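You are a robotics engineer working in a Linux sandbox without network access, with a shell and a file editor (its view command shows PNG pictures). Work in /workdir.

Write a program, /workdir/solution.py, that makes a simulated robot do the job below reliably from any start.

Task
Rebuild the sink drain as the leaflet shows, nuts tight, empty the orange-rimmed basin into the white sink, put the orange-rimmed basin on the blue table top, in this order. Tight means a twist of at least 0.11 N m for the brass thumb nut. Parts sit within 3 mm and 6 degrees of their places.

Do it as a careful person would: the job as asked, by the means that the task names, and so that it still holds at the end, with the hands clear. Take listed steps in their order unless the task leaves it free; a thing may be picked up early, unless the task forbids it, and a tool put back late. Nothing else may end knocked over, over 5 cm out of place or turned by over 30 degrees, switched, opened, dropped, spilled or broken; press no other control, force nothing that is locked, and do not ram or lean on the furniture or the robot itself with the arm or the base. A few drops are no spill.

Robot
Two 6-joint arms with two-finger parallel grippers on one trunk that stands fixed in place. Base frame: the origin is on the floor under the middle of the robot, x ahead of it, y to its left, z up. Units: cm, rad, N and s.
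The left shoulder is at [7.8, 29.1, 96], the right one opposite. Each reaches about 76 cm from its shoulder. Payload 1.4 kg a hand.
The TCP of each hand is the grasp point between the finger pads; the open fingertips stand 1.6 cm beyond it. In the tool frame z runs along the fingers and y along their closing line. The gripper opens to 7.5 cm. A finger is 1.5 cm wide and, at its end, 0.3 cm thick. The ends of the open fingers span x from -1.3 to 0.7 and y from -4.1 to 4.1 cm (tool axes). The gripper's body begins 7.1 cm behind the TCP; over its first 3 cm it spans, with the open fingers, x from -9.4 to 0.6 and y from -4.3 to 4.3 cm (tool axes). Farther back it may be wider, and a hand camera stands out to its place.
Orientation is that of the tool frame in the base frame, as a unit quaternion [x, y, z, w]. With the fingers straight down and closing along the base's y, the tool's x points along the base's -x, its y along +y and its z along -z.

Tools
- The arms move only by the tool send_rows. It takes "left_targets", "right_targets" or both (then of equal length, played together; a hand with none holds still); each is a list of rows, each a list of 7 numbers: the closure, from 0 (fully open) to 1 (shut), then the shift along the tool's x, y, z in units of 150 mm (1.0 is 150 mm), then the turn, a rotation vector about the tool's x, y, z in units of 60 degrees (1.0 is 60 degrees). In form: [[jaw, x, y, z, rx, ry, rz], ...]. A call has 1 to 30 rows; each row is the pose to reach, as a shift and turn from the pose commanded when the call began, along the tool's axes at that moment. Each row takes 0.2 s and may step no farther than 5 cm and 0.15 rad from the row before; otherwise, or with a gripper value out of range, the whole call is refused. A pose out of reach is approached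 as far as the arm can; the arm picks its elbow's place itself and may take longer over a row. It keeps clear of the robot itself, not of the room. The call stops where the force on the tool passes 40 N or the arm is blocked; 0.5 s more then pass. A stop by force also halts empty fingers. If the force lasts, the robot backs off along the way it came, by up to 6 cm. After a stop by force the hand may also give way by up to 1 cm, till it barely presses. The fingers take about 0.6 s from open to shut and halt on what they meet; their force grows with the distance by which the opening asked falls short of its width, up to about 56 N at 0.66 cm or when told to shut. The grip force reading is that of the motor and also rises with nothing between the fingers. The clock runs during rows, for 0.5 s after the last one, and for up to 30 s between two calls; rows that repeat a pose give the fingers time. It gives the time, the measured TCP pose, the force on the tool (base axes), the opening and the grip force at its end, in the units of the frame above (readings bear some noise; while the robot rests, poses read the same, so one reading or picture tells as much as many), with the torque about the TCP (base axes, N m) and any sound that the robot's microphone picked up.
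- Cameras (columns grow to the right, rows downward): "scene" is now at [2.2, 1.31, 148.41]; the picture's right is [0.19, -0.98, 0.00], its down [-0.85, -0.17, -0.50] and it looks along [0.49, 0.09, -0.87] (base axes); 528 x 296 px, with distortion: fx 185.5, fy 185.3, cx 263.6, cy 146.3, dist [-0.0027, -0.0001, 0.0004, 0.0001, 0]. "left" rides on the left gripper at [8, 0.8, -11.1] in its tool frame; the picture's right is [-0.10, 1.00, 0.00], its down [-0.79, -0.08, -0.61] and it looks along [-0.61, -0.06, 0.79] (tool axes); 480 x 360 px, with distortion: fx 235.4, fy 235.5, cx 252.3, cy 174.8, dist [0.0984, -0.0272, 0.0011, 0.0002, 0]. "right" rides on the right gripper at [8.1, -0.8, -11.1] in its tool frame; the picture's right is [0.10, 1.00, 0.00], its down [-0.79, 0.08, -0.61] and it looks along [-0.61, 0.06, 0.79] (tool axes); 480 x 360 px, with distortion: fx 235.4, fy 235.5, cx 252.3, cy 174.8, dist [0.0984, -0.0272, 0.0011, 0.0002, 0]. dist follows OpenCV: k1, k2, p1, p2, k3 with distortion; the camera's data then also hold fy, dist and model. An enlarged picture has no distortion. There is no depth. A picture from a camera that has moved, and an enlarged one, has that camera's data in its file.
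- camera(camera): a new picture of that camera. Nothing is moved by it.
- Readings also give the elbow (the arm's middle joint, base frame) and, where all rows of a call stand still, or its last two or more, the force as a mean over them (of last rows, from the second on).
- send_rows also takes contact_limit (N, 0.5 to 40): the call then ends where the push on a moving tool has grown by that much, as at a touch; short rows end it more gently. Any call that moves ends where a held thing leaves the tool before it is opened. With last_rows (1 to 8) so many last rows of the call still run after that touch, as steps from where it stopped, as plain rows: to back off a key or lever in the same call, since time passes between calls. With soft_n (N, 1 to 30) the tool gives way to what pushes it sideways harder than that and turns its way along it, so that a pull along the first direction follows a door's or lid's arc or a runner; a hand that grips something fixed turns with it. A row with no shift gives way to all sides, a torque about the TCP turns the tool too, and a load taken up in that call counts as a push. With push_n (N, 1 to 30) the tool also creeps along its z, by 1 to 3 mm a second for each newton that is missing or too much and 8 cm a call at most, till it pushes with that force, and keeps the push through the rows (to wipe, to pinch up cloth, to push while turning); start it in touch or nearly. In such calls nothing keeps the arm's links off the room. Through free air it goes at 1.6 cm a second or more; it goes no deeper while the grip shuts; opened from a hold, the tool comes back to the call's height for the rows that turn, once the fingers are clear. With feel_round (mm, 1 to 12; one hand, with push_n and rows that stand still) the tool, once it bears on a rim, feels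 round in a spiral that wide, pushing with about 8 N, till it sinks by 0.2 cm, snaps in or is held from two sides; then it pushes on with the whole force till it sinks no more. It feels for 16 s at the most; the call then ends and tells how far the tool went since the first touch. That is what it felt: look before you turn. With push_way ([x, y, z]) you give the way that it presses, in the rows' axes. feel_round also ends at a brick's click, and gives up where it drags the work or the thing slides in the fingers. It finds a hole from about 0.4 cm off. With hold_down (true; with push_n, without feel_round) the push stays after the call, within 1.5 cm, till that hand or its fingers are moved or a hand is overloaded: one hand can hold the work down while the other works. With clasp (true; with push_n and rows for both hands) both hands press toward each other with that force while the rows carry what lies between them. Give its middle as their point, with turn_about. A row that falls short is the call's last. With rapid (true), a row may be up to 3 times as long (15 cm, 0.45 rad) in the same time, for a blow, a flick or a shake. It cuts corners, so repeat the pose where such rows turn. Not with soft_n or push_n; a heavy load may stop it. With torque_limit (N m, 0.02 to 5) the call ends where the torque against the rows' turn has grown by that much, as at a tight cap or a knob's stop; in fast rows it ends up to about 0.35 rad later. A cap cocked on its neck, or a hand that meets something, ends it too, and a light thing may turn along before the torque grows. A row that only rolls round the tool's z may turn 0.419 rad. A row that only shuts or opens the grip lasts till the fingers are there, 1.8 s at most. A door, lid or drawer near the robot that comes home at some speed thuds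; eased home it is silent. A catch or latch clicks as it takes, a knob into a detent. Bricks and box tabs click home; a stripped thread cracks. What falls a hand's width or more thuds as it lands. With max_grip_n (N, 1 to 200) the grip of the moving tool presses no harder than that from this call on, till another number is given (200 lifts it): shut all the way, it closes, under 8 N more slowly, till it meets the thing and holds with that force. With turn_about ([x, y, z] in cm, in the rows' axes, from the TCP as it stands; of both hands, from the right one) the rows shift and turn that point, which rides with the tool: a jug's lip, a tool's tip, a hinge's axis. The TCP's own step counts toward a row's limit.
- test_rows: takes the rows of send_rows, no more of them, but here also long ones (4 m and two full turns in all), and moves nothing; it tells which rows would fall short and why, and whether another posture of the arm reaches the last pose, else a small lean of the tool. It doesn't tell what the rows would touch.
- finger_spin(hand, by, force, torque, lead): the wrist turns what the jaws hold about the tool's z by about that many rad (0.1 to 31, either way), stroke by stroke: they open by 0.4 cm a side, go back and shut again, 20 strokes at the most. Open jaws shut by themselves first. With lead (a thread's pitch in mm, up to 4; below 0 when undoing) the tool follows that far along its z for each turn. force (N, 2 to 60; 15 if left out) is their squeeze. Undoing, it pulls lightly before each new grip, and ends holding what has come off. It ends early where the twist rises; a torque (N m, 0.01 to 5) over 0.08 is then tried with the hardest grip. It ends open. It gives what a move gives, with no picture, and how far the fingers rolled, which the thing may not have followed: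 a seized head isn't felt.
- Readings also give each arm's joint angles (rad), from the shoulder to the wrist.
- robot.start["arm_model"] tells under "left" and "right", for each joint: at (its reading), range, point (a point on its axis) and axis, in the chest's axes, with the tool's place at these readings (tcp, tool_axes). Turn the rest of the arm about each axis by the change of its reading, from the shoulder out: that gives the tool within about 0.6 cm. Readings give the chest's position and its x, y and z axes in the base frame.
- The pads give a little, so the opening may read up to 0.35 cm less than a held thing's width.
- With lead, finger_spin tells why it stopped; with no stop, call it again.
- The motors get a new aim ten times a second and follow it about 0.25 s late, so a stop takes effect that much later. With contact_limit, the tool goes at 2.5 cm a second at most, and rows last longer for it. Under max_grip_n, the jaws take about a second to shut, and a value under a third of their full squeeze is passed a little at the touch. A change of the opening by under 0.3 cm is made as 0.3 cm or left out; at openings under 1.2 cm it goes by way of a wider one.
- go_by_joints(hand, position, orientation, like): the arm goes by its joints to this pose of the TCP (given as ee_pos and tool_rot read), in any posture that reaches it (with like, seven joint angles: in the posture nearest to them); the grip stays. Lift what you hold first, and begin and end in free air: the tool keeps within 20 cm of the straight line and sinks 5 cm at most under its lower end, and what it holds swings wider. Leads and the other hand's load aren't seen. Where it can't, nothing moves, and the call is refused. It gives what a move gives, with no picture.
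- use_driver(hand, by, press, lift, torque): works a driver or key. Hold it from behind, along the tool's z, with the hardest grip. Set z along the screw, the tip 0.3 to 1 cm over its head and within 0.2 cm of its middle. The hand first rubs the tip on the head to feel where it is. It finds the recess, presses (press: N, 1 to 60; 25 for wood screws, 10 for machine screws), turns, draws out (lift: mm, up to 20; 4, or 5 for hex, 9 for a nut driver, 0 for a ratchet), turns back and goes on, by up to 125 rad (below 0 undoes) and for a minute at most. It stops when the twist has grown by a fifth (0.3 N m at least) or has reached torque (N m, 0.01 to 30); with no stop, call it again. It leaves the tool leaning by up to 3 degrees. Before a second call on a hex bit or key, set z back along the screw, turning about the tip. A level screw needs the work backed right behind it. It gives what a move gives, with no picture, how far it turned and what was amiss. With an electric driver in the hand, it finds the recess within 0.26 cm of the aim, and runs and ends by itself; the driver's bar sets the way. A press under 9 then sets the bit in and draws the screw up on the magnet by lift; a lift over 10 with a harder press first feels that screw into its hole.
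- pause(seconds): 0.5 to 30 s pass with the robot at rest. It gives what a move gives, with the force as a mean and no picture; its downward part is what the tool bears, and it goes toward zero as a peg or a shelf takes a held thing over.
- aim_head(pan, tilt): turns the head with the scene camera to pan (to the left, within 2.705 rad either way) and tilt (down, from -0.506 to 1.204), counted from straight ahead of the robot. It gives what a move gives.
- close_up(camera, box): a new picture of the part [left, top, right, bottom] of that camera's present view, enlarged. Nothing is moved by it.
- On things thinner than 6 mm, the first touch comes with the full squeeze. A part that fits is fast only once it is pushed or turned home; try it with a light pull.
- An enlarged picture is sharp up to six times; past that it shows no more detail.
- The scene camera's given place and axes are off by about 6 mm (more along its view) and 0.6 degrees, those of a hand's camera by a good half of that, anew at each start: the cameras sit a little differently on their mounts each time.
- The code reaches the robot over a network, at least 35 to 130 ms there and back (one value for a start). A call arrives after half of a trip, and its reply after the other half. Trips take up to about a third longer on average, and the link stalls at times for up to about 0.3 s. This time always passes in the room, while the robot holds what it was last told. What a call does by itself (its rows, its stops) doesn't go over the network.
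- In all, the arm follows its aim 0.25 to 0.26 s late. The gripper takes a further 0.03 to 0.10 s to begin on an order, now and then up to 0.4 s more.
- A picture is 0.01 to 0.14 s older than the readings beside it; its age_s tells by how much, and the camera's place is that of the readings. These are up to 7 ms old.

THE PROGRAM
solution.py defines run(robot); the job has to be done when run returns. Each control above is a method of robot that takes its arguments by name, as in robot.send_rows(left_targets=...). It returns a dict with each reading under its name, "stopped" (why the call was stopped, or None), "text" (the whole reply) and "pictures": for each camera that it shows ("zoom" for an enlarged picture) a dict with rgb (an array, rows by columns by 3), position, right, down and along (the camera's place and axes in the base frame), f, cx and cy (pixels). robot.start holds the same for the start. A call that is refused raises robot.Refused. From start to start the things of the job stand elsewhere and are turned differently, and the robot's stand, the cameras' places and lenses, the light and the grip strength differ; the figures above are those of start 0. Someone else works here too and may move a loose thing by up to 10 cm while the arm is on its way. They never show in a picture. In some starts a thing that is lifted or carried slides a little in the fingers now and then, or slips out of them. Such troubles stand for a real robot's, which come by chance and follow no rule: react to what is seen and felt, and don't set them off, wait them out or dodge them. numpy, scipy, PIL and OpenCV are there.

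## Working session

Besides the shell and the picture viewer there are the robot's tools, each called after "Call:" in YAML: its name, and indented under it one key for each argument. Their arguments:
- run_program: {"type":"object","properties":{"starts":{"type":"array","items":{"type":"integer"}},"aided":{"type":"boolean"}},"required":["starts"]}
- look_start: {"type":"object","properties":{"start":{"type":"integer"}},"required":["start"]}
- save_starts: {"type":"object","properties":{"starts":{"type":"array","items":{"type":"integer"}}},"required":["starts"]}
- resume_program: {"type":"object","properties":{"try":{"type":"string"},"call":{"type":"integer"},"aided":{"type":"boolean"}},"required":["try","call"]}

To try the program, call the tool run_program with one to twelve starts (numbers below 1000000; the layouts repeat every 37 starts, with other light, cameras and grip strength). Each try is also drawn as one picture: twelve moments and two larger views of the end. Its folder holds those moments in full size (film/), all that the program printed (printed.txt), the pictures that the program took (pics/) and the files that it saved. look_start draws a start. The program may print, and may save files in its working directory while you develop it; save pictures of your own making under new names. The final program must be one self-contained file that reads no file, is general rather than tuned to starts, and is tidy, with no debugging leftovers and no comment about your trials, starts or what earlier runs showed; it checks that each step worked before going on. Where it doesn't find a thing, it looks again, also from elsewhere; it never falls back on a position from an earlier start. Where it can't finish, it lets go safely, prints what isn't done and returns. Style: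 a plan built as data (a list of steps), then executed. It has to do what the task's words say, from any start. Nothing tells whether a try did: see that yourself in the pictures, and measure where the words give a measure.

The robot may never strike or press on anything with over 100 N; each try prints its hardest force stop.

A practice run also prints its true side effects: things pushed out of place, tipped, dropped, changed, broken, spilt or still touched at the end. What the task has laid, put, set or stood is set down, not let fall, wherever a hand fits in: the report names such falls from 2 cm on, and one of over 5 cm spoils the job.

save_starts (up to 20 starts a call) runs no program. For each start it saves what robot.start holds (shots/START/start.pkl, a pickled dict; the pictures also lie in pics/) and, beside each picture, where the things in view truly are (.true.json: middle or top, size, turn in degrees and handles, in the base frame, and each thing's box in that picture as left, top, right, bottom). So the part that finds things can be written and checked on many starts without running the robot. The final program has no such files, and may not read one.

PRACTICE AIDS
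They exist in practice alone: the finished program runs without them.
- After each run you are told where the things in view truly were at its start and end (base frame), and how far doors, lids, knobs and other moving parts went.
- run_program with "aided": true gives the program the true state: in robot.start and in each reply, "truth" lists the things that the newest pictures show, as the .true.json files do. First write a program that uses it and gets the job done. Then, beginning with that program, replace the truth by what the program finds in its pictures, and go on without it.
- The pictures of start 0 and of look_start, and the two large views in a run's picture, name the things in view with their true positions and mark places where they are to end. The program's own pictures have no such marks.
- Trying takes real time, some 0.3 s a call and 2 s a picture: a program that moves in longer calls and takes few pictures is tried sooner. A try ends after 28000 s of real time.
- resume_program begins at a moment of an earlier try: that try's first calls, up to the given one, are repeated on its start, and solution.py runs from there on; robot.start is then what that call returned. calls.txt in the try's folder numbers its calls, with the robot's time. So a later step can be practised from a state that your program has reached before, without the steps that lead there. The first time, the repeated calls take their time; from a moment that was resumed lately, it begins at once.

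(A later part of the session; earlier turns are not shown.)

```bash
cd /workdir/dev && cat src/f_basin.py src/g_plan.py; cat dbg.py wrap.py s4.py
```

```text
# ------------------------------------------------------------------ the basin

BASIN_SHAPE = np.vstack([circle(BASIN_RADIUS, 10.2, 24), circle(14.5, BASIN_HEIGHT, 24), circle(12.2, 5.0, 24), circle(10.7, 0, 24)])
LIP = np.array([14.0, 0.0, 11.5])
BASIN_WEIGHT, USUAL_WATER = 2.5, 4.2        # N
RIM_DEPTH = 5.8
CARRY_Z = 79.0
POUR_Z = 70.0
BRINK, DRY_TILT, FULL_TILT = 0.7, 1.36, 1.55        # no water runs yet; the last has run; the tilt that is aimed for
POUR_RATE = 0.075                           # rad/s; faster, the stream is wider than the drain
BEHIND = 2.8                                # how far the stream is thrown from the lip

# the grip's angle from the lip, the lip's direction, and how far past the drain the lip is before the tilt begins
POURS = [(grip, direction, ahead) for grip in np.radians([-150, -142, -135, -127])
         for direction in np.radians(np.arange(-97.5, -40, 7.5)) for ahead in (10.0, 4.0)]


def rim_grip(depth=RIM_DEPTH):
    """The tool's pose astride the rim on the basin's x axis, slanting in under its skirt."""
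    along = np.array([-np.sin(0.65), 0.0, -np.cos(0.65)])
    closing = np.array([np.cos(0.65), 0.0, -np.sin(0.65)])
    R = np.c_[np.cross(closing, along), closing, along] @ rot_y(-0.36)
    return Pose(np.array([14.2, 0.0, 10.85]) + depth * along, R) @ Pose(-TIP)


def sags(hand, q, basin, water):
    """How far the joints give under the basin at a pose: for its own weight, and for so much water."""
    points, axes, _ = chain(hand.side, q)
    downhill = -basin.R[2, :2] / max(np.sin(basin.tilt), 1e-6)
    pool = np.r_[downhill * np.interp(basin.tilt, (0, 0.2, 0.4, 1.3), (0, 4.2, 6.1, 10.5)), min(3.3, 0.8 + 3 * basin.tilt)]
    levers = basin([5.5 * UP, pool])[:, None] - hand.errors[6:9] - points
    moments = 0.01 * (levers[..., 0] * axes[:, 1] - levers[..., 1] * axes[:, 0])
    return moments * JOINT_GIVE * [[BASIN_WEIGHT], [water * ramp(basin.tilt, 1.45, 0.95)]]


def basin_margin(site, hand, basin, held):
    """Above 0 where the arm can hold the basin at a pose, and both keep clear of everything."""
    tool = basin @ held.inverse()
    q = hand.joints_for(tool)
    if joint_room(q) < 0:
        return -1.0
    joints = chain(hand.side, q)[0]
    arm = np.vstack([np.linspace(joints[k], joints[k + 1], 6) for k in (1, 2, 3)] + [wrist_points(hand.side, q)])
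    shape, body = basin(BASIN_SHAPE), tool(BODY_POINTS)
    command = q - sags(hand, q, basin, USUAL_WATER).sum(0)

    def off_other_arm(points):
        return level_distance(points, arm_root(-hand.side)).min() - 6.5

    clear = min(site.off_tap(np.vstack([shape, body])) - 1.5, site.off_tap(arm) - 5.0, site.before_leaflet(shape).min(),
                off_other_arm(shape), off_other_arm(body) - 1.0, off_other_arm(arm) - 5.0,
                (np.abs(shape) - CHEST).max(1).min(), shape[:, 0].min() - 12.0, body_clearance(tool),
                body_clearance(forward(hand.side, command)),
                body[:, 2].min() - RIM_Z - 1.5, arm[:, 2].min() - RIM_Z - 6.0,
                np.linalg.norm(shape[:, None] - arm, axis=-1).min() - 5.0)
    return min(joint_room(q), joint_room(command), clear / 15)


def tilted(site, pour, tilt):
    """The basin's pose, its x axis through the grip, that sends the stream into the drain."""
    grip, direction, ahead = pour
    R = rot_z(direction)
    lip = site.drain + R[:, 0] * np.interp(tilt, (0, BRINK, 1.3, FULL_TILT), (ahead, -BEHIND, -BEHIND, -1.0))
    basin = Pose(lip - R @ rot_y(tilt) @ LIP, R @ rot_y(tilt) @ rot_z(grip))
    points = basin(BASIN_SHAPE)
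    least = np.maximum(max(POUR_Z, CARRY_Z - 13 * tilt), RIM_Z + 2.5 - 2.0 * np.maximum(0, site.in_sink(points) - 2.0))
    return basin.shifted(UP * (least - points[:, 2]).max())


def between(first, last):
    """Even steps from one pose of the basin to another."""
    return first.steps_to(last, 5.0, 0.25)


def least_margin(site, hand, poses, floor=0.0):
    least, held = 1.0, rim_grip().inverse()
    for pose in poses:
        least = min(least, basin_margin(site, hand, pose, held))
        if least <= floor:
            break
    return least


def plan_pour(site, hand, foot, tabs):
    """Where to grip the basin and how to tilt it, with the widest margins: the grip's direction and the pour."""
    pours = [(least_margin(site, hand, (tilted(site, pour, tilt) for tilt in (FULL_TILT, 0.0, BRINK, 1.27, 0.98, 0.35))), pour)
             for pour in POURS]
    best = (0.0, None)
    for margin, pour in sorted(pours, key=lambda choice: -choice[0]):
        if margin <= best[0]:
            break
        over_sink = tilted(site, pour, 0.0)
        for yaw in np.arange(-np.pi, np.pi, 0.1):
            place = Pose(foot, rot_z(yaw))
            if abs(wrap(yaw - tabs, np.pi)) > 0.6 and hand.room(place @ rim_grip(-4.0)) > 0.05:
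                lifted = place.shifted(UP * (CARRY_Z - TABLE_Z))
                merit = (min(margin, least_margin(site, hand, [place, lifted] + between(lifted, over_sink), best[0]))
                         - 0.01 * abs(wrap(yaw - over_sink.yaw)))
                best = (merit, (yaw, pour)) if merit > best[0] else best
    if best[1] is None:
        raise Trouble("the arm cannot pour from where the basin stands")
    return best[1]


def basin_in(site, view):
    """The foot of the basin that a picture shows on the table, or None."""
    places = grid(site.drain[:2] - (45, 85), site.drain[:2] + (50, 10), TABLE_Z, 0.5)
    foot, score = best_patch(places, patch_scores(view, "basin", places))
    if score < 0.3:
        return None
    found = fit(view, "basin", fit(view, "basin", Pose(foot), 0.8, 0.02).pose, 0.4, 0.02)
    return found.pose.p if found.good() and found.pose.tilt < 0.1 and abs(found.pose.p[2] - TABLE_Z) < 3.5 else None


def find_basin(site):
    for reach in (0, 15):
        view = site.head_view(site.drain[0] + np.array([-25 - reach, 28 + reach]),
                              site.drain[1] + np.array([-68, -15 + reach]), [TABLE_Z, TABLE_Z + BASIN_HEIGHT])
        foot = basin_in(site, view)
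        if foot is not None:
            return np.r_[foot[:2], TABLE_Z]
    raise Trouble("the basin was not found")


def grip_basin(site):
    """Shut the right hand on the basin's rim.  Gives the pour that this grip was chosen for."""
    hand = site.hands["right"]
    foot = find_basin(site)
    hand.ask_gap(5.0)
    site.go_to_see(hand, foot + BASIN_HEIGHT * UP, 0.0, 0.8, 36.0)
    view = hand.look()
    foot = basin_in(site, view)
    if foot is None:
        raise Trouble("the basin is not where it was seen")
    yaw, pour = plan_pour(site, hand, foot, find_tabs(view, foot))
    place = Pose(foot, rot_z(yaw))
    site.travel(hand, place @ rim_grip(-4.0))
    hand.creep(place @ rim_grip(-3.0))
    found = fit(hand.look(), "basin", place, 0.5, 0.01)
    if not found.good(0.5, 0.1) or norm(found.pose.p - place.p) > 2.5:
        raise Trouble("the basin is not where it was seen")
    place = Pose(found.pose.p, place.R)
    for depth in (-1.5, 0.5, 2.5, 4.3, RIM_DEPTH):
        miss = hand.creep(place @ rim_grip(depth))
    site.basin_way, hand.held = [place], hand.pose().inverse() @ place
    hand.set_gap(0.0, rows=3, max_grip_n=200)
    if norm(miss) > 0.8 or not 1.5 < hand.gap < 3.4:
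        raise Trouble("the fingers missed the basin's rim")
    hand.load = "basin"
    return pour


def under_load(site, hand, basin, share=1.0):
    """The command with which the arm, bearing a share of the basin's weight, has it at a pose."""
    q = hand.joints_for(basin @ hand.held.inverse())
    if q is None:
        raise Trouble("the basin is out of the arm's reach")
    return forward(hand.side, q - share * sags(hand, q, basin, site.water).sum(0))


def carry(site, poses, shares=1.0):
    """Take the basin through poses, one in each row.  True if the arm was not stopped."""
    hand = site.hands["right"]
    done = hand.send([under_load(site, hand, *step) for step in zip(poses, np.broadcast_to(shares, len(poses)))])
    if done:
        hand.goal = poses[-1] @ hand.held.inverse()
    elif np.isscalar(shares):
        hand.command = hand.aim = under_load(site, hand, hand.goal @ hand.held)
    return done


def shift_weight(site, first, last):
    """Change the share of the standing basin's weight that the arm bears.  True if it was not stopped."""
    return all(carry(site, site.basin_way[:1] * 2, shares) for shares in np.linspace(first, last, 7)[1:].reshape(3, 2))


def carry_to(site, pose, speed=8.0, watch=False):
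    """Take the basin to a pose on a straight line, in short calls, between which the grip is checked."""
    hand = site.hands["right"]
    for _ in range(3):
        poses, whole = (hand.goal @ hand.held).steps_to(pose, 0.2 * speed, 0.01 * speed), True
        while poses and whole and hand.holds():
            poses, whole = poses[8:], carry(site, poses[:8])
            if watch:
                sight_basin_held(hand)
        if whole:
            return
    raise Trouble("the arm was stopped with the basin")


def weigh(site, hand):
    """Tell from how far the joints give how much water the basin holds."""
    q = hand.joints_at(hand.reading())
    own, each_newton = sags(hand, q, hand.pose() @ hand.held, 1.0)
    site.water = max(0.0, float((q - inverse(hand.side, hand.command) - own) @ each_newton / (each_newton @ each_newton)))


def sight_basin_held(hand):
    """See by its far rim how the basin has swung in the fingers, and take that into account."""
    view = hand.look()
    pivot = view.tool(-UP)
    found = fit(view, "basin", view.tool @ hand.held, 0.1, (0.03, 0.1),
                lambda points: np.linalg.norm(points - pivot, axis=1) > 19, pivot)
    held = view.tool.inverse() @ found.pose
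    if not found.good(0.3, 0.1) or hand.gap < 1.5 or norm(held.axis - rim_grip().inverse().axis) > 0.25:
        raise Trouble("the basin slid in the fingers")
    hand.held = held


def pour_out(site, pour):
    """Lift the gripped basin, bring it over the sink, and tilt it evenly till it is empty."""
    hand, place = site.hands["right"], site.basin_way[0]
    if not shift_weight(site, 0.0, 1.0):
        hand.load = None
        raise Trouble("the arm was stopped as it took the basin's weight")
    for height in (2.5, CARRY_Z - TABLE_Z):
        carry_to(site, place.shifted(UP * height), 3.0, watch=True)
        weigh(site, hand)
    site.basin_way.append(place.shifted(UP * (CARRY_Z - TABLE_Z)))
    for tilt in (0.0, BRINK / 2, BRINK):
        carry_to(site, tilted(site, pour, tilt), watch=True)
        site.basin_way.append(tilted(site, pour, tilt))
    tilts = np.r_[np.arange(BRINK + 0.1, DRY_TILT, 0.2 * POUR_RATE), np.linspace(DRY_TILT, FULL_TILT, 3)]
    whole = carry(site, [tilted(site, pour, tilt) for tilt in tilts])
    site.link.call("pause", seconds=3.0)
    reached = (hand.pose() @ hand.held).tilt
    site.basin_way += [tilted(site, pour, tilt) for tilt in (1.0, 1.28) if tilt < reached]
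    sight_basin_held(hand)
    if not whole or (hand.pose() @ hand.held).tilt < DRY_TILT:
        raise Trouble("the basin was not tilted far enough")
    site.water = 0.0


def set_basin_down(site):
    """Take the basin back the way it came, set it down, and draw the fingers off its rim."""
    hand = site.hands["right"]
    if not site.basin_way:
        return
    while len(site.basin_way) > 1:
        carry_to(site, site.basin_way[-1])
        site.basin_way.pop()
    carry_to(site, site.basin_way[0].shifted(UP * 0.3), 3.0)
    if hand.holds():
        shift_weight(site, 1.0, 0.0)
    hand.load, site.basin_way = None, []
    hand.set_gap(5.0, rows=3)
    hand.move(hand.goal @ rim_grip().inverse() @ rim_grip(-4.0), 5.0)


def empty_basin(site):
    for tries_left in (3, 2, 1, 0):
        try:
            return pour_out(site, grip_basin(site))
        except Trouble:
            if not tries_left:
                raise
            set_basin_down(site)


def put_basin_down(site):
    """Set the basin down where it stood, and check that it stands there."""
    set_basin_down(site)
    foot = find_basin(site)
    if abs(foot[1] - site.drain[1]) > TABLE_SIDE - 5 or site.in_sink(foot) > -8:
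        raise Trouble("the basin does not stand on the table top")


# ------------------------------------------------------------------ the plan

def clear_hands(site):
    for hand in site.hands.values():
        site.park(hand)


PLAN = [
    ("find the drain", find_drain, ()),
    ("calibrate the right arm", calibrate, ("right",)),
    ("calibrate the left arm", calibrate, ("left",)),
    ("put in the trap cup", put_in, ("cup",)),
    ("put in the float ball and centre it", put_in, ("ball", MIDDLE, centre_ball)),
    ("put in the seal ring", put_in, ("ring",)),
    ("put in the dip funnel", put_in, ("funnel",)),
    ("put in the hair sieve", put_in, ("sieve",)),
    ("put on the grate", put_in, ("grate",)),
    ("put on the first nut and tighten it", put_in, ("nut", STUDS[0], tighten)),
    ("put on the second nut and tighten it", put_in, ("nut", STUDS[1], tighten)),
    ("empty the basin into the sink", empty_basin, ()),
    ("put the basin on the table top", put_basin_down, ()),
    ("take the hands away", clear_hands, ()),
]


def give_up(site):
    """Set down whatever is held, and take the hands away."""
    for hand in site.hands.values():
        try:
            if hand.name == "right":
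                set_basin_down(site)
            if hand.holds():
                set_aside(site, hand)
            hand.load = None
            site.park(hand)
        except Trouble as trouble:
            print("The %s hand is not clear: %s." % (hand.name, trouble))


def run(robot):
    site = Site(robot)
    for done, (_, step, arguments) in enumerate(PLAN):
        try:
            step(site, *arguments)
        except Trouble as trouble:
            give_up(site)
            print("Stopped, as %s.  Not done: %s." % (trouble, "; ".join(name for name, *_ in PLAN[done:])))
            return

# ================= development wrapper (not part of the final program)
import pickle, time, traceback, copy
np.set_printoptions(precision=2, suppress=True, linewidth=220)
CALLS, FITS, NPIC, CHECK = [], [], [3], {}
_call = Link.call
def call(self, control, **a):
    r = _call(self, control, **a)
    for p in r.get('pictures', {}).values():
        p['index'] = NPIC[0]; NPIC[0] += 1
    extra = [l for l in r['text'].split('\n') if not l.startswith(('left_', 'right_', 'chest', 'head', 'clock')) and 'joints allow' not in l and not (l.startswith('stops so far') and ';' not in l)] if 'left_ee_pos' in r else []
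    CALLS.append((control, a, {k: v for k, v in r.items() if k not in ('pictures',)}))
    if extra: say('  >>', control, '; '.join(extra)[:260])
    return r
Link.call = call
def clock(): return next((c[2]['clock'] for c in CALLS[::-1] if 'clock' in c[2]), 0)
LINES = []
def say(*a, loud=False):
    line = '[%d %.0fs p%d] ' % (len(CALLS), clock(), NPIC[0] - 1) + ' '.join(str(x) if not isinstance(x, float) else '%.2f' % x for x in a)
    LINES.append(line)
    if loud or LOUD: print(line)
LOUD = False
_vinit = View.__init__
def vinit(self, picture, white=None):
    _vinit(self, picture, white); self.index = picture.get('index')
View.__init__ = vinit
_bal = View.balance
def bal(self, white): _bal(self, white); self.white = white
View.balance = bal
def pack(x):
    if isinstance(x, Pose): return ('Pose', x.p, x.R)
    return x
def meta(view): return {k: pack(v) for k, v in view.__dict__.items() if k not in ('raw', 'image')}
_fit = fit
def fit(view, kind, guess, spread, tilt=0.02, mask=None, pivot=None, rims=None):
    f = _fit(view, kind, guess, spread, tilt, mask, pivot)
    FITS.append(dict(view=meta(view), kind=kind, guess=pack(guess), spread=spread, tilt=tilt, rims=rims and [tuple(r.__dict__.values()) for r in rims], pose=pack(f.pose), support=f.support, seen=f.seen, error=f.error, call=len(CALLS)))
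    LINES.append('      fit#%d p%s %s at %s d %s tilt %s sup %.2f seen %.2f err %.2f' % (len(FITS) - 1, view.index, kind, f.pose.p, f.pose.p - guess.p, np.degrees(f.pose.axis[:2]).round(1), f.support, f.seen, f.error))
    return f
def truth(link):
    T = {}
    for t in CALLS[-1][2].get('truth', []) if CALLS else link.first.get('truth', []):
        n = t['name'].split()[-1]
        T[n + '2' if n in T else n] = t
    return T
def tr(link, n):
    t = truth(link).get(n)
    return None if t is None else (t['centre'], t['yaw'], t['tilt'])
def dump():
    pickle.dump(dict(calls=CALLS, fits=FITS, check=CHECK, npic=NPIC[0]), open('log.pkl', 'wb'))
    open('lines.txt', 'w').write('\n'.join(LINES) + '\n')
import base64, zlib
def freeze(x, memo):
    if isinstance(x, Link): return ('@link',)
    if type(x).__module__ == Pose.__module__ and not isinstance(x, type):
        if id(x) in memo: return ('@ref', id(x))
        memo[id(x)] = x
        return ('@obj', id(x), type(x).__name__, {k: freeze(v, memo) for k, v in x.__dict__.items()})
    if isinstance(x, dict): return {k: freeze(v, memo) for k, v in x.items()}
    if isinstance(x, list): return [freeze(v, memo) for v in x]
    if isinstance(x, tuple): return ('@tuple', [freeze(v, memo) for v in x])
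    return x
def thaw(x, link, memo):
    if isinstance(x, tuple):
        if x[0] == '@link': return link
        if x[0] == '@ref': return memo[x[1]]
        if x[0] == '@tuple': return tuple(thaw(v, link, memo) for v in x[1])
        o = memo[x[1]] = object.__new__(globals()[x[2]]); o.__dict__.update({k: thaw(v, link, memo) for k, v in x[3].items()}); return o
    if isinstance(x, dict): return {k: thaw(v, link, memo) for k, v in x.items()}
    if isinstance(x, list): return [thaw(v, link, memo) for v in x]
    return x
BASE = [0]
def checkpoint(name, site):
    CHECK[name] = dict(call=BASE[0] + len(CALLS), site=freeze(site, {}), last={k: v for k, v in site.link.last.items() if k not in ('pictures', 'text')},
                       first={'pictures': {c: dict(p, rgb=np.zeros(p['rgb'].shape, np.uint8)) for c, p in site.link.first['pictures'].items()}})
    say('CHECK', name, 'call', BASE[0] + len(CALLS))
STATE = None
def resumed(robot):
    c = pickle.loads(zlib.decompress(base64.b64decode(STATE))); link = Link(robot); link.first = dict(c['first'], truth=robot.start.get('truth', []))
    link.last = robot.start if 'left_ee_pos' in robot.start else c['last']; BASE[0] = c['call']
    return thaw(c['site'], link, {})

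# ---- logging wrappers
def short(x):
    if isinstance(x, Site): return ''
    if isinstance(x, Hand): return x.name[0].upper()
    if isinstance(x, View): return 'p%s' % x.index
    if isinstance(x, Pose): return 'P%s t%.2f' % (x.p, x.tilt)
    if isinstance(x, float): return '%.2f' % x
    if isinstance(x, (tuple, list)): return '(' + ' '.join(short(v) for v in x[:6]) + ')'
    if callable(x): return 'f'
    return str(x)
CUR = ['']
def tt():
    t = truth(None) if CALLS else {}
    return ' '.join('%s%s y%s t%s' % (n, np.array(t[n]['centre']), t[n]['yaw'], t[n]['tilt']) for n in t if n.rstrip('2') == CUR[0])
def logged(name, before=False):
    f = globals()[name]
    def g(*a, **k):
        if before: say('>', name, *[short(x) for x in a])
        t = time.process_time(); r = f(*a, **k); t = time.process_time() - t
        say('<', name, *([] if before else [short(x) for x in a]), '=', short(r), '(%.1fs)' % t if t > 1 else '', tt())
        return r
    globals()[name] = g
for _n in 'roll_ball take lower_in let_go set_aside lower_to grip_basin set_basin_down'.split(): logged(_n, True)
for _n in 'best_hand sight_part sight_drain sight_in_drain best_stroke plan_pour basin_in find_basin find_studs find_holes'.split(): logged(_n)
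def _tinit(self, *a):
    Exception.__init__(self, *a); say('TROUBLE', *a, tt())
Trouble.__init__ = _tinit
def method(cls, name, text):
    f = getattr(cls, name)
    def g(self, *a, **k):
        r = f(self, *a, **k); say(name, text(self, r, *a), tt()); return r
    setattr(cls, name, g)
def heldtxt(h): return '' if h.load is None else 'held %s ax%s' % ((h.pose() @ h.held).p, np.degrees((h.pose() @ h.held).axis[:2]).round(1))
method(Hand, 'creep', lambda h, r, *a: '%s tip %s miss %s F %s gap %.2f %s' % (h.name[0], h.pose()(TIP), r, h.force.round(0), h.gap, heldtxt(h)))
_carry = carry
def carry(site, poses, *a):
    r = _carry(site, poses, *a); h = site.hands['right']; want = poses[-1] @ h.held.inverse()
    say('carry', r, 'n%d miss %s %.3f lag %.1f F %s gap %.2f w %.1f %s' % (len(poses), want.p - h.pose().p, norm(turn_of(want.R @ h.pose().R.T)), norm(h.command.p - h.reading().p), h.force.round(0), h.gap, site.water, heldtxt(h)), tt()); return r
method(Hand, 'set_gap', lambda h, r, *a: '%s %.2f -> %.2f %.0fN' % (h.name[0], a[0], h.gap, h.grip_force))
method(Hand, 'calibrate', lambda h, r, *a: '%s n%d %s %s' % (h.name[0], len(h.sightings), np.degrees(h.errors[:6]).round(1), h.errors[6:9]))
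method(Hand, 'find_tips', lambda h, r, *a: '%s %s' % (r, h.tip_in_camera is not None and h.mount(h.tip_in_camera)))
_sbh = sight_basin_held
def sight_basin_held(hand):
    try: _sbh(hand)
    finally: f = FITS[-1]; say('sight_basin_held sup %.2f seen %.2f swing %s tilt %.1f' % (f['support'], f['seen'], np.degrees(turn_of(rim_grip().R @ hand.held.R)).round(1), np.degrees((hand.pose() @ hand.held).tilt)), tt())
method(Site, 'survey', lambda s, r, *a: ' '.join('%s%s' % (k, p[:2].round(1)) for k, p in s.loose))
_sh = sight_held
def sight_held(hand, view):
    old = hand.held; r = _sh(hand, view); say('sight_held', r, 'p%s moved %s' % (view.index, hand.held.p - old.p), heldtxt(hand), 'yaw %.1f' % np.degrees((hand.pose() @ hand.held).yaw), tt()); return r
_follow = Hand.follow
def follow(self, poses, speed=12.0, rest=0, **o):
    r = _follow(self, poses, speed, rest, **o)
    if 'torque_limit' in o: say('stroke', r, 'heading %.2f gap %.2f grip %.0f T %s F %s z %.2f' % (heading_of(self.pose()), self.gap, self.grip_force, self.link.last[self.name + '_wrist_torque'], self.force.round(0), self.pose()(TIP)[2]), tt())
    return r
Hand.follow = follow
STEPS = None
BY_START = {}
EE = {0: (29.26, 16.11, 101.19), 1: (25.6, 47.2, 101.08), 2: (26.57, 45.55, 101.03), 3: (22.43, 49.99, 101.08), 4: (26.43, 46.28, 101.13), 5: (27.91, 43.58, 100.97), 6: (29.14, 16.3, 101.2), 7: (29.29, 16.16, 101.21), 8: (30.39, 13.89, 101.24), 9: (26.51, 6.74, 101.23), 10: (19.71, 52.44, 101.11), 11: (25.96, 46.25, 100.84), 12: (22.08, 49.94, 101.27), 13: (32.97, 31.69, 101.21), 14: (32.52, 22.45, 101.18), 15: (26.34, 45.67, 100.9), 16: (27.18, 44.62, 101.02), 17: (29.65, 15.38, 101.21), 18: (31.72, 23.6, 101.22), 19: (25.73, 9.0, 101.22)}
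STATE_NAME = None
def run(robot):
    try:
        site = Site(robot) if STATE is None else resumed(robot)
        steps = BY_START.get(min(EE, key=lambda k: norm(np.array(EE[k]) - robot.start['left_ee_pos'])), STEPS) if STATE is None else STEPS
        if isinstance(steps, tuple): steps, opts = steps; globals().update(opts)
        first = 0 if STATE is None else int(STATE_NAME)
        for k, (name, step, arguments) in enumerate(PLAN):
            if k < first or steps is not None and k not in steps: continue
            checkpoint(str(k), site); say('=====', name)
            CUR[0] = arguments[0] if step is put_in else 'basin' if 'basin' in name else ''
            try: step(site, *arguments)
            except Trouble as trouble:
                say('FAILED', name, trouble, loud=True); dump(); give_up(site); return
            dump()
        say('DONE', loud=True)
    except Exception:
        say(traceback.format_exc()[-900:], loud=True)
    finally: dump()
_clear = clear_hands
def clear_hands(site):
    _clear(site); site.enlarged(drum(site.drain, 25.0, 10.0))
PLAN[-1] = (PLAN[-1][0], clear_hands, ())
```

```bash
cd /workdir/dev && cat src/c_hand.py src/d_site.py
```

```text
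# ------------------------------------------------------------------ an arm with its hand and camera

class Hand:
    """Moves one arm in true coordinates, and learns how these differ from its readings."""

    # joint zeros, shift of the whole arm, give under weight, camera's shift and turn
    SPREAD = np.r_[0.03, 0.03, 0.03, 0.06, 0.06, 0.08, [2.0] * 3, 0.002, 0.003, 0.01, 0.01, [0.4] * 3, [0.006] * 3]

    def __init__(self, link, name):
        self.link, self.name, self.side = link, name, SIDE[name]
        self.errors = np.zeros(len(self.SPREAD))
        self.mount = self.reading().inverse() @ View(link.first["pictures"][name]).read
        self.white = None
        self.sightings = []
        self.tip_in_camera = None
        self.closure = float(np.clip(1 - self.gap / FULL_GAP, 0, 1))
        self.load = self.held = None            # what it holds, and that thing's pose in the tool frame
        self.failed = []                        # poses at which the work on the present part went wrong
        self.command = self.aim = self.reading()
        self.goal = self.pose()
        self.lag = np.zeros(3)                  # added to the commanded place, to make up for friction

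    # ---- readings and the model

    def reading(self):
        last = self.link.last
        return Pose(last[self.name + "_ee_pos"], Rotation.from_quat(last[self.name + "_tool_rot"]).as_matrix())

    @property
    def gap(self):
        return float(self.link.last[self.name + "_finger_gap"])

    @property
    def grip_force(self):
        return float(self.link.last[self.name + "_grasp_force"])

    @property
    def force(self):
        return np.array(self.link.last[self.name + "_force"], float)

    def joints(self):
        return np.delete(np.array(self.link.last[self.name + "_joint angles"], float), 2)

    def joints_at(self, reading):
        """Joint angles for a pose near the present one, also where the elbow is nearly straight."""
        q = self.joints()
        for _ in range(4):
            points, axes, pose = chain(self.side, q)
            jacobian = np.vstack([np.cross(axes, pose.p - points).T, 20 * axes.T])
            miss = np.r_[reading.p - pose.p, 20 * turn_of(reading.R @ pose.R.T)]
            q = q + np.linalg.solve(jacobian.T @ jacobian + 0.01 * np.eye(6), jacobian.T @ miss)
        return q

    def joint_errors(self, moments, errors):
        return errors[:6] + np.r_[0, errors[9:13] * moments[1:5], 0]

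    def true_pose(self, q, errors=None, moments=None):
        errors = self.errors if errors is None else errors
        moments = weight_moments(self.side, q) if moments is None else moments
        return forward(self.side, q + self.joint_errors(moments, errors)).shifted(errors[6:9])

    def true_mount(self, errors=None):
        errors = self.errors if errors is None else errors
        return Pose(self.mount.p + errors[13:16], turn(errors[16:19]) @ self.mount.R)

    def pose(self):
        return self.true_pose(self.joints_at(self.reading()))

    def joints_for(self, pose):
        q = inverse(self.side, pose.shifted(-self.errors[6:9]))
        return None if q is None else q - self.joint_errors(weight_moments(self.side, q), self.errors)

    def room(self, pose):
        """Above 0 where the arm can take the pose; about 0.3 is ample."""
        q = self.joints_for(pose)
        room = joint_room(q)
        if room < -0.1 or pose.p[0] > 38:
            return room
        return min(room, (body_clearance(forward(self.side, q)) - 0.5) / 10)

    def bearing(self, point):
        """The heading from the arm's root to a point."""
        return float(np.arctan2(point[1] - 30.0 * self.side, point[0] - 6.0))

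    # ---- pictures and calibration

    def look(self, around=None, zoom=4.0):
        """A picture of the hand's camera; enlarged round some points, if given."""
        if around is None:
            view = View(self.link.picture(self.name), self.white)
        else:
            whole = View(self.link.first["pictures"][self.name])
            whole.camera = self.pose() @ self.true_mount()
            view = View(self.link.picture(self.name, whole.box_round(around, zoom)), self.white)
        view.joints = self.joints_at(view.read @ self.mount.inverse())
        view.solids = hand_solids(round(self.gap, 1))
        self.place(view)
        return view

    def place(self, view):
        view.tool = self.true_pose(view.joints)
        view.camera = view.tool @ self.true_mount()

    def find_tips(self):
        """Measure where the fingers' ends are for the camera, from two openings.  True if these agree."""
        seen = []
        for gap in (2.0, FULL_GAP):
            self.set_gap(gap, rows=3)
            view = self.look(self.pose()([[0.7, y, z] for y in (-4.8, 4.8) for z in (3.5, -1.0)]))
            for which in (-1, 1):
                end = finger_corner(view, which, self.gap)
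                if end is None:
                    return False
                seen.append((which, self.gap, (end - view.middle) / view.focal))

        def misses(x):
            ends = np.array([x[:3] + self.mount.R.T @ [0.7, which * (gap / 2 + x[3]), 0.0]
                             for which, gap, _ in seen])
            slant = np.array([[0, which * gap / 2 * x[4]] for which, gap, _ in seen])
            return np.r_[(ends[:, :2] + slant - ends[:, 2:] * [ray for *_, ray in seen]).ravel(), (x[3] - 0.3) * 0.1]

        found = least_squares(misses, np.r_[self.mount.inverse()(TIP), 0.3, 0.0])
        if np.abs(found.fun).max() > 0.04 or norm(self.mount(found.x[:3]) - TIP) > 1.6:
            return False
        self.tip_in_camera = found.x[:3]
        return True

    def note(self, view, drain, studs):
        """Keep a sighting of the drain, with the direction of its studs if they were seen."""
        unmodelled = np.diag([0.12, 0.12, 0.12, 0.006, 0.006]) ** 2
        covariance = np.linalg.inv(drain.weight / 4 + np.diag([1e-3, 1e-3, 1e-3, 1.0, 1.0])) + unmodelled
        whiten = np.diag([0.0] * 5 + [0.0 if studs is None else 100.0])
        whiten[:5, :5] = np.linalg.inv(np.linalg.cholesky(covariance))
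        seen = view.camera.inverse() @ drain.pose.with_yaw(0.0 if studs is None else studs - np.pi / 2)
        self.sightings.append((view.joints, weight_moments(self.side, view.joints), seen, whiten))

    def calibrate(self, drain):
        """Fit the arm's errors to all sightings so far."""
        home = inverse(self.side, Pose([35.0, 15.0 * self.side, 85.0], FINGERS_DOWN))
        home_moments, home_place = weight_moments(self.side, home), forward(self.side, home).p

        def misses(x):
            errors = x * self.SPREAD
            mount = self.true_mount(errors)
            out = [x, (self.true_pose(home, errors, home_moments).p - home_place) / [1.6, 1.6, 0.6]]
            if self.tip_in_camera is not None:
                out.append((mount(self.tip_in_camera) - TIP) / 0.01)
            for q, moments, seen, whiten in self.sightings:
                thing = self.true_pose(q, errors, moments) @ mount @ seen
                out.append(whiten @ np.r_[thing.p - drain, -thing.axis[1], thing.axis[0], thing.yaw])
            return np.concatenate(out)

        self.errors = least_squares(misses, self.errors / self.SPREAD, loss="soft_l1", f_scale=2.0,
                                    max_nfev=15).x * self.SPREAD
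        self.goal = self.pose()

    # ---- moving

    def send(self, readings, **options):
        """Send poses, given as they should read, to the arm.  True if none was cut short."""
        commands = [self.command]
        for self.aim in readings:
            commands += commands[-1].steps_to(self.aim.shifted(self.lag), 4.8, 0.145)
        for first in range(1, len(commands), 30):
            steps = [self.command.inverse() @ command for command in commands[first:first + 30]]
            rows = [[self.closure] + np.r_[step.p / 15, turn_of(step.R) * 3 / np.pi].tolist() for step in steps]
            reply = self.link.call("send_rows", **{self.name + "_targets": rows}, **options)
            if reply["stopped"] or "out of reach" in reply["text"]:
                self.command = self.aim = self.reading()
                self.goal, self.lag = self.pose(), np.zeros(3)
                return False
            self.command = commands[first + len(steps) - 1]
        return True

    def reading_for(self, pose):
        q = self.joints_for(pose)
        if q is None:
            raise Trouble("a pose is out of the %s arm's reach" % self.name)
        return forward(self.side, q)

    def follow(self, poses, speed=12.0, rest=0, **options):
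        """Go through true poses on straight lines, at speed cm/s."""
        readings = [self.aim]
        for pose in poses:
            readings += readings[-1].steps_to(self.reading_for(pose), 0.2 * speed, min(0.13, 0.015 * speed))
        self.goal = poses[-1]
        return self.send(readings[1:] + readings[-1:] * rest, **options)

    def move(self, pose, speed=12.0, rest=0, **options):
        return self.follow([pose], speed, rest, **options)

    def way_to(self, pose):
        """The poses that the hand passes when all joints turn evenly to a pose."""
        start, end = self.joints_at(self.aim), self.joints_for(pose)
        if joint_room(end) < -0.05:
            raise Trouble("a pose is out of the %s arm's reach" % self.name)
        count = int(max(np.abs(end - start).max() / 0.08, norm(pose.p - self.goal.p) / 2.5)) + 1
        return [self.true_pose(start + (end - start) * k / count) for k in range(1, count)] + [pose]

    def creep(self, pose, point=TIP, gain=(0.5, 0.5, 0.5)):
        """A short step to a pose; what a point of the hand then falls short goes into the next command."""
        if not self.move(pose, 2.5):
            raise Trouble("the %s hand was stopped" % self.name)
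        miss = pose(point) - self.pose()(point)
        self.lag += np.clip(miss, -0.6, 0.6) * gain
        return miss

    def ask_gap(self, gap):
        """Give the fingers a new opening with the next move."""
        self.closure = float(np.clip(1 - gap / FULL_GAP, 0, 1))

    def set_gap(self, gap, rows=2, **options):
        self.ask_gap(gap)
        return self.send([self.aim] * rows, **options)

    def holds(self):
        """Whether something keeps the fingers from the opening that was asked for."""
        return self.load is not None and abs(self.gap - FULL_GAP * (1 - self.closure)) > 0.17


class Link:
    """The robot, with its latest readings."""

    def __init__(self, robot):
        self.robot, self.first, self.last = robot, robot.start, robot.start

    def call(self, control, **arguments):
        try:
            reply = getattr(self.robot, control)(**arguments)
        except self.robot.Refused as refusal:
            raise Trouble("%s was refused: %s" % (control, refusal)) from None
        if "left_ee_pos" in reply:
            self.last = reply
        return reply

    def picture(self, camera, box=None):
        if box is None:
            return self.call("camera", camera=camera)["pictures"][camera]
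        return self.call("close_up", camera=camera, box=box)["pictures"]["zoom"]



# ------------------------------------------------------------------ the robot at the sink

class Site:
    """The robot, and what it has learnt about where things are."""

    def __init__(self, robot):
        self.link = Link(robot)
        self.hands = {name: Hand(self.link, name) for name in SIDE}
        self.drain = self.white = self.leaflet = self.overview = None
        self.loose = []                 # (kind, foot) of the parts that stand about
        self.fitted = []                # kinds of the parts that are in the drain
        self.basin_way = []             # the poses that the basin has passed since it was gripped
        self.water = USUAL_WATER        # the weight of what it holds, in N

    def other(self, hand):
        return self.hands["right" if hand.name == "left" else "left"]

    # ---- keeping clear

    def in_sink(self, points):
        """How far points lie inside the sink's walls."""
        return (SINK_INNER - np.abs(np.asarray(points)[..., :2] - self.drain[:2])).min(-1)

    def before_leaflet(self, points):
        foot = np.full(len(points), self.drain[0] + SINK_OUTER[0] + 1.0)
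        if self.leaflet is not None:
            line = np.polyval(self.leaflet, points[:, 1])
            foot = np.where(points[:, 1] > self.drain[1] + SINK_OUTER[1], line, np.maximum(line, foot))
        foot = np.where(points[:, 1] > self.drain[1], foot + 0.3 * (points[:, 2] - TABLE_Z), self.drain[0] + TABLE_BACK)
        return foot - points[:, 0]

    def off_furniture(self, points):
        """How far points keep from the sink's walls and rim, and from the leaflet."""
        inside = self.in_sink(points)
        walls = np.max([inside, SINK_INNER[0] - SINK_OUTER[0] - inside, points[:, 2] - RIM_Z], 0)
        return float(np.minimum(walls, self.before_leaflet(points)).min())

    def off_tap(self, points):
        off = points - self.drain - TAP
        off = np.c_[np.minimum(off[:, 0], 0), off[:, 1], off[:, 2] - np.clip(off[:, 2], 0, 6)]
        return float(np.linalg.norm(off, axis=1).min())

    def off_ground(self, points):
        return float((points[:, 2] - np.where(self.in_sink(points) > 0, FLOOR_Z, TABLE_Z)).min())

    def off_parts(self, points, but=None):
        """How far points keep from the loose parts, but for the one at a given place."""
        return min((float(np.maximum(level_distance(points, foot) - PARTS[kind].radius,
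                                     points[:, 2] - foot[2] - PARTS[kind].height).min())
                    for kind, foot in self.loose if but is None or level_distance(foot, but) > 1.0), default=9.0)

    def clearance(self, pose, gap, but=None):
        """How far the hand keeps from all that is known, the ground under its fingers aside."""
        body = pose(BODY_POINTS)
        points = np.vstack([pose(finger_points(gap)), body])
        return min(self.off_furniture(points), self.off_ground(body), self.off_parts(points, but))

    def wrist_clearance(self, hand, pose):
        """How far the wrist and the gripper's body keep from the tap and the leaflet, at a pose that the arm can take."""
        points = wrist_points(hand.side, hand.joints_for(pose)) + hand.errors[6:9]
        return min(self.off_tap(points) - 8.0, self.off_tap(pose(BODY_POINTS)) - 6.0, self.before_leaflet(points).min() - 3.5)

    def bore_clearance(self, pose, gap):
        """How far the fingers keep from the drain's steps, and from its studs."""
        points = pose(finger_points(gap)) - self.drain
        steps = min(np.maximum(radius - level_distance(points, 0.0), points[:, 2] - z).min() for radius, z in BORE)
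        studs = pose.inverse()(self.drain + STUDS + STUD_TOP * UP)
        return float(steps), min(float((studs @ s[:, :3].T + s[:, 3]).max(1).min()) for s in hand_solids(gap)) - 0.25

    def roof(self, points, margin):
        """The heights that points must keep on their way."""
        heights = np.where(self.in_sink(points) > 2.0, FLOOR_Z + 1.0, RIM_Z) + margin
        for kind, foot in self.loose:
            near = level_distance(points, foot) < PARTS[kind].radius + 2.5
            heights[near] = np.maximum(heights[near], foot[2] + PARTS[kind].height + 3.0)
        heights[points[:, 1] < self.drain[1] - SINK_INNER[1] - 1] = TABLE_Z + BASIN_HEIGHT + 3.0
        at_chest = (np.abs(points[:, :2]) < CHEST[:2] + 2.0).all(1)
        heights[at_chest] = np.maximum(heights[at_chest], CHEST[2] + 2.0)
        return heights

    # ---- getting about

    def raised(self, hand, pose, height):
        """The pose with the fingers' ends at a height at least, drawn in where the arm's reach or the tap asks for it."""
        pose = pose.shifted(UP * max(0.0, height - pose(TIP)[2]))
        inward = -rot_z(hand.bearing(pose.p))[:, 0]
        ways = [(d, 0.0) for d in np.arange(0, 16, 0.25)] + [(d, a) for a in (0.1, 0.2, 0.3, 0.45) for d in (0, 3, 6)]
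        choices = (pose.turned(turn(np.cross(UP, inward) * lean), pose(TIP)).shifted(d * inward) for d, lean in ways)
        return next((choice for choice in choices
                     if joint_room(hand.joints_for(choice)) > 0 and self.wrist_clearance(hand, choice) > 0), pose)

    def upright_way(self, hand, pose, heights):
        count = int(abs(heights[1] - heights[0]) / 2) + 2
        return [self.raised(hand, pose, z) for z in np.linspace(*heights, count)[1:]]

    def rise(self, hand, height, speed=8.0):
        if height > hand.goal(TIP)[2] + 0.05:
            hand.follow(self.upright_way(hand, hand.goal, (hand.goal(TIP)[2], height)), speed)

    def way_over(self, hand, pose):
        """Poses that lead to a pose over all that stands in between, no higher than they need."""
        shape, margin = HAND_POINTS, 5.0
        if hand.load is not None:
            part = PARTS[hand.load]
            shape, margin = np.vstack([shape, hand.held(drum(0.0, part.radius, part.height))]), 3.0
        poses = [hand.goal] + hand.way_to(pose)
        if len(poses) < 6 and level_distance(pose(TIP), hand.goal(TIP)) < 3:
            return poses[1:]
        needs = [p(TIP)[2] + (self.roof(p(shape), margin) - p(shape)[:, 2]).max() for p in poses]
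        heights = [max(needs[max(0, k - 1):k + 2] + [p(TIP)[2]]) for k, p in enumerate(poses)]
        return (self.upright_way(hand, poses[0], (poses[0](TIP)[2], heights[0]))
                + [self.raised(hand, p, z) for p, z in zip(poses[1:], heights[1:])]
                + self.upright_way(hand, pose, (heights[-1], pose(TIP)[2])))

    def travel(self, hand, pose, speed=14.0, alone=True):
        if alone:
            self.park(self.other(hand))
        hand.lag = np.zeros(3)
        for _ in range(3):
            arrived = hand.follow(self.way_over(hand, pose), speed)
            if hand.load is not None and not hand.holds():
                raise Trouble("the %s slipped out of the fingers" % hand.load)
            if arrived:
                return
            speed = 9.0
        raise Trouble("the %s arm did not get where it should" % hand.name)

    def park(self, hand):
        """Swing an arm aside, out of the head's view and the other arm's way."""
        heading = 1.15 * hand.side
        pose = Pose(arm_root(hand.side) + 24 * rot_z(heading)[:, 0] + 2 * UP, hand_axes(heading, 0.0))
        if norm(hand.goal.p - pose.p) < 3:
            return
        if self.drain is None:
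            hand.follow(hand.way_to(pose), 20.0)
        else:
            self.travel(hand, pose, 20.0, alone=False)

    def view_pose(self, hand, point, heading, elevation, distance, above=0.25):
        """The hand's pose from which its camera sees a point, an angle above the picture's middle."""
        sight = rot_z(heading) @ [np.cos(elevation), 0, -np.sin(elevation)]
        R = hand_axes(heading, np.pi / 2 - elevation + above - np.arccos(hand.mount.axis[2]))
        return Pose(point - distance * sight - R @ hand.mount.p, R)

    def go_to_see(self, hand, point, turned, elevation, distance):
        """Point the hand's camera at a point, as nearly in the given way as the arm can.  True if it can."""
        choices = (self.view_pose(hand, point, hand.bearing(point) + turned * share, elevation - lower, distance + farther)
                   for share in (1, 0.75, 0.5, 0.25, 0) for lower in (0, 0.1, 0.2, -0.2, -0.4) for farther in (0, 3, 6))
        return self.go_to_first(hand, choices)

    def go_to_first(self, hand, poses):
        """Bring the hand to rest at the first of the poses that it can freely take.  True if there is one."""
        pose = next((p for p in poses if hand.room(p) > 0.08 and self.clearance(p, FULL_GAP) > 2.0
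                     and self.wrist_clearance(hand, p) > 0.5), None)
        if pose is not None:
            self.travel(hand, pose)
            hand.move(pose, rest=2)
        return pose is not None

    def go_above(self, point):
        """Bring a hand's camera as steeply over a point as the arms allow.  Gives that hand."""
        for elevations in ((1.4, 1.3), (1.25, 1.2, 1.15, 1.1)):
            for hand in sorted(self.hands.values(), key=lambda hand: norm(hand.goal.p - point)):
                if self.go_to_first(hand, (self.view_pose(hand, point, hand.bearing(point) + turned, elevation, 23.0, 0.42)
                                           for elevation in elevations for turned in (0, 0.5, -0.5, 1, -1, 1.4, -1.4))):
                    return hand
        raise Trouble("no hand can look down into the drain")

    # ---- looking about

    def enlarged(self, points):
        """A picture of the head's camera, enlarged round some points."""
        if self.overview is None:
            self.overview = View(self.link.picture("scene"))
        return View(self.link.picture("scene", self.overview.box_round(points)), self.white)

    def head_view(self, xs, ys, zs):
        """An enlarged picture of a box, with both arms out of the way."""
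        for hand in self.hands.values():
            self.park(hand)
        return self.enlarged([[x, y, z] for x in xs for y in ys for z in zs])

    def parts_in(self, view):
        """The loose parts that a picture shows on the table and on the sink's floor, as (kind, foot)."""
        found = []
        table = grid(self.drain[:2] - (TABLE_FRONT + 1, SINK_OUTER[1] + 6), self.drain[:2] + (30, TABLE_SIDE), TABLE_Z, 0.25)
        floor = grid(self.drain[:2] - SINK_INNER - 4, self.drain[:2] + SINK_INNER + 4, FLOOR_Z, 0.25)
        through = floor + (view.camera.p - floor) * (RIM_Z - FLOOR_Z) / (view.camera.p[2] - FLOOR_Z)
        zones = [(table, (self.in_sink(table) < 0.3) & (self.before_leaflet(table.reshape(-1, 3)) > 0).reshape(table.shape[:2])),
                 (floor, (self.in_sink(floor) > 0) & (self.in_sink(through) > 0) & (level_distance(floor, self.drain) > 7.0))]
        for kind in ("grate", "sieve", "funnel", "cup", "ring", "ball", "nut"):
            scores = [patch_scores(view, kind, places) * allowed for places, allowed in zones]
            for _ in range((2 if kind == "nut" else 1) - self.fitted.count(kind)):
                for other, foot in found:
                    for (places, _), score in zip(zones, scores):
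                        score[level_distance(places, foot) < PARTS[other].radius + 0.9] = 0
                foot, score = max((best_patch(places, score) for (places, _), score in zip(zones, scores)),
                                  key=lambda patch: patch[1])
                if score > 0.5:
                    found.append((kind, foot))
        return found

    def survey(self):
        """See where the loose parts are now."""
        view = self.head_view(self.drain[0] + np.array([-25, 27]), self.drain[1] + np.array([-18, 65]), [TABLE_Z])
        if self.leaflet is None:
            self.leaflet = find_leaflet(view, self.drain)
        self.loose = self.parts_in(view)

    def misses(self, kind):
        """Whether a part of this kind is neither fitted nor known to stand about."""
        return [other for other, _ in self.loose].count(kind) + self.fitted.count(kind) < (2 if kind == "nut" else 1)

    def search(self, kind):
        """Look for a part with the left hand's camera, where the head's may not see it."""
        hand = self.hands["left"]
        for x, y, z in ((-16, 26, TABLE_Z), (-14, 48, TABLE_Z), (8, 44, TABLE_Z), (8, 24, TABLE_Z), (-8, 0, FLOOR_Z)):
            if self.go_to_see(hand, np.r_[self.drain[:2] + (x, y), z], 0.6 * np.sign(x), 1.15, 30.0):
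                seen = [(other, foot) for other, foot in self.parts_in(hand.look()) if other == kind]
                if seen:
                    self.loose += seen
                    return


def find_drain(site):
    for pan, tilt in ((0.15, 1.0), (-0.2, 0.9), (0.5, 0.9)):
        site.link.call("aim_head", pan=pan, tilt=tilt)
        site.overview = None
        view = site.head_view((22, 68), (-28, 24), [FLOOR_Z])
        found = find_flange(view, (45.0, -2.0), 22.0)
        if found is not None:
            view.balance(found[1])
            flange = fit(view, "drain", Pose(found[0]), (0.6, 0.6, 0.02), 0.01)
            if flange.good():
                site.drain, site.white = np.r_[flange.pose.p[:2], FLOOR_Z], found[1]
                return site.survey()
    raise Trouble("the drain was not found")


def calibrate(site, name):
    """Look at the drain from several sides, and at the own fingers, to learn an arm's errors."""
    hand = site.hands[name]
    for way in ((0.0, 0.85, 28), (0.9, 0.95, 24), (-0.9, 0.95, 24), (0.0, 0.7, 19), (0.4, 0.7, 22), (-0.4, 0.8, 30)):
        if not site.go_to_see(hand, site.drain, *way):
            continue
        rough = not hand.sightings
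        view = hand.look(site.drain + circle(13.0 if rough else 7.5))
        spot = find_flange(view, site.drain, 7.0 if rough else 4.0)
        if spot is None:
            continue
        if hand.white is None:
            hand.white = spot[1]
            view.balance(hand.white)
        flange = fit(view, "drain", fit(view, "drain", Pose(spot[0]), 0.9, 0.05).pose, 0.9, 0.05)
        if not flange.good(0.7, 0.5):
            continue
        if hand.tip_in_camera is None:
            hand.find_tips()
        hand.note(view, flange, find_studs(view, flange.pose))
        hand.calibrate(site.drain)
        if len(hand.sightings) >= 4 and hand.tip_in_camera is not None:
            return
    if len(hand.sightings) < 2 or hand.tip_in_camera is None:
        raise Trouble("the %s arm could not be calibrated" % name)
```

```bash
cd /workdir/dev && echo 'STEPS=[0,1,11,12,13]' > st_basin.py && ./build.sh dbg.py wrap.py s4.py st_basin.py && python3 -m pyflakes prog.py 2>&1 | head; cat g19.py; cat pud.py; cat pud2.py
```

```text
python3.13: No module named pyflakes
# true aim of the pours
from ana import *
import re
from th import site_at, truth_at
for d in sorted(glob.glob('/workdir/runs/04[78]_*')):
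    L=open(d+'/lines.txt').read().split('\n')
    k=[i for i,l in enumerate(L) if ' carry ' in l and re.search(r' n(2[5-9]|3\d) ',l)]
    if not k: continue
    R=Run(str(int(d.split('/')[-1][:3]))+'.'+d.split('start')[-1]); k=k[-1]
    pour=[l for l in L[:k] if 'grip_basin =' in l][-1]; grip,direc,ahead=map(float,re.search(r'= \((\S+) (\S+) (\S+)\)',pour).groups())
    top=[t for c in R.calls for t in c[2].get('truth',[]) if 'sink' in t['name'] and 'top' in t]
    T=[t for c in R.calls for t in c[2].get('truth',[]) if t['name'].endswith('grate')]
    dr=np.array(T[-1]['centre']); dr[2]=67
    out=[]
    before=[l for l in L[:k] if ' carry ' in l][-1]
    for l in (before,L[k]):
        m=re.search(r'w (\S+) held \[(.*?)\] ax\[(.*?)\] basin\[(.*?)\] y(\S+) t(\d+)',l)
        if not m: continue
        ax=np.radians(np.array(m[3].split(),float)); c=np.array(m[4].split(),float); t=np.radians(float(m[6]))
        u=np.r_[unit(ax),0]; axis=u*np.sin(t)+UP*np.cos(t); x=u*np.cos(t)-UP*np.sin(t)
        lip=c+axis*5.7+x*14; e=rot_z(-direc)@(lip-dr)
        out.append('t%2d dir%+.0f along %+.1f lat %+.1f h %.1f'%(np.degrees(t),np.degrees(wrap(np.arctan2(u[1],u[0])-direc)),*e))
    print(d[-12:],'w',m[1],'dir %.0f grip %.0f'%(np.degrees(direc),np.degrees(grip)),' | '.join(out))
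import sys, glob
from PIL import Image, ImageDraw, ImageOps
ds=[d for a in sys.argv[1:] for d in sorted(glob.glob('/workdir/runs/%s*'%a), key=lambda d:int(d.split('start')[1]))]
W=Image.new('RGB',(1600,400*((len(ds)+3)//4)))
for k,d in enumerate(ds):
    a=Image.open(sorted(glob.glob(d+'/pics/*zoom.png'))[-1]).convert('RGB'); w,h=a.size
    m=int(min(w,h)*.5); c=a.crop((w//2-m,h//2-m,w//2+m,h//2+m)).resize((400,400),Image.LANCZOS)
    c=ImageOps.autocontrast(c,cutoff=2).point(lambda v:int(255*(v/255)**2)); ImageDraw.Draw(c).text((5,5),d.split('/')[-1],fill='red'); W.paste(c,(k%4*400,k//4*400))
W.save('/workdir/m.png')
import sys, glob, numpy as np, cv2
from PIL import Image, ImageDraw
ds=[d for a in sys.argv[1:] for d in sorted(glob.glob('/workdir/runs/%s*'%a), key=lambda d:int(d.split('start')[1]))]
S=260; n=6
W=Image.new('RGB',(S*n,S*((len(ds)+n-1)//n)))
for k,d in enumerate(ds):
    a=cv2.imread(sorted(glob.glob(d+'/pics/*zoom.png'))[-1],0).astype(float); h,w=a.shape
    a=cv2.GaussianBlur(a,(0,0),0.8); r=a/np.maximum(cv2.medianBlur(a.astype(np.uint8),41),10)
    m=72; c=np.clip((r[h//2-m:h//2+m,w//2-m:w//2+m]-0.82)/0.26,0,1)
    c=Image.fromarray((255*c).astype(np.uint8)).resize((S,S),Image.LANCZOS).convert('RGB'); ImageDraw.Draw(c).text((5,5),d.split('/')[-1],fill='red'); W.paste(c,(k%n*S,k//n*S))
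W.save('/workdir/m.png')
```

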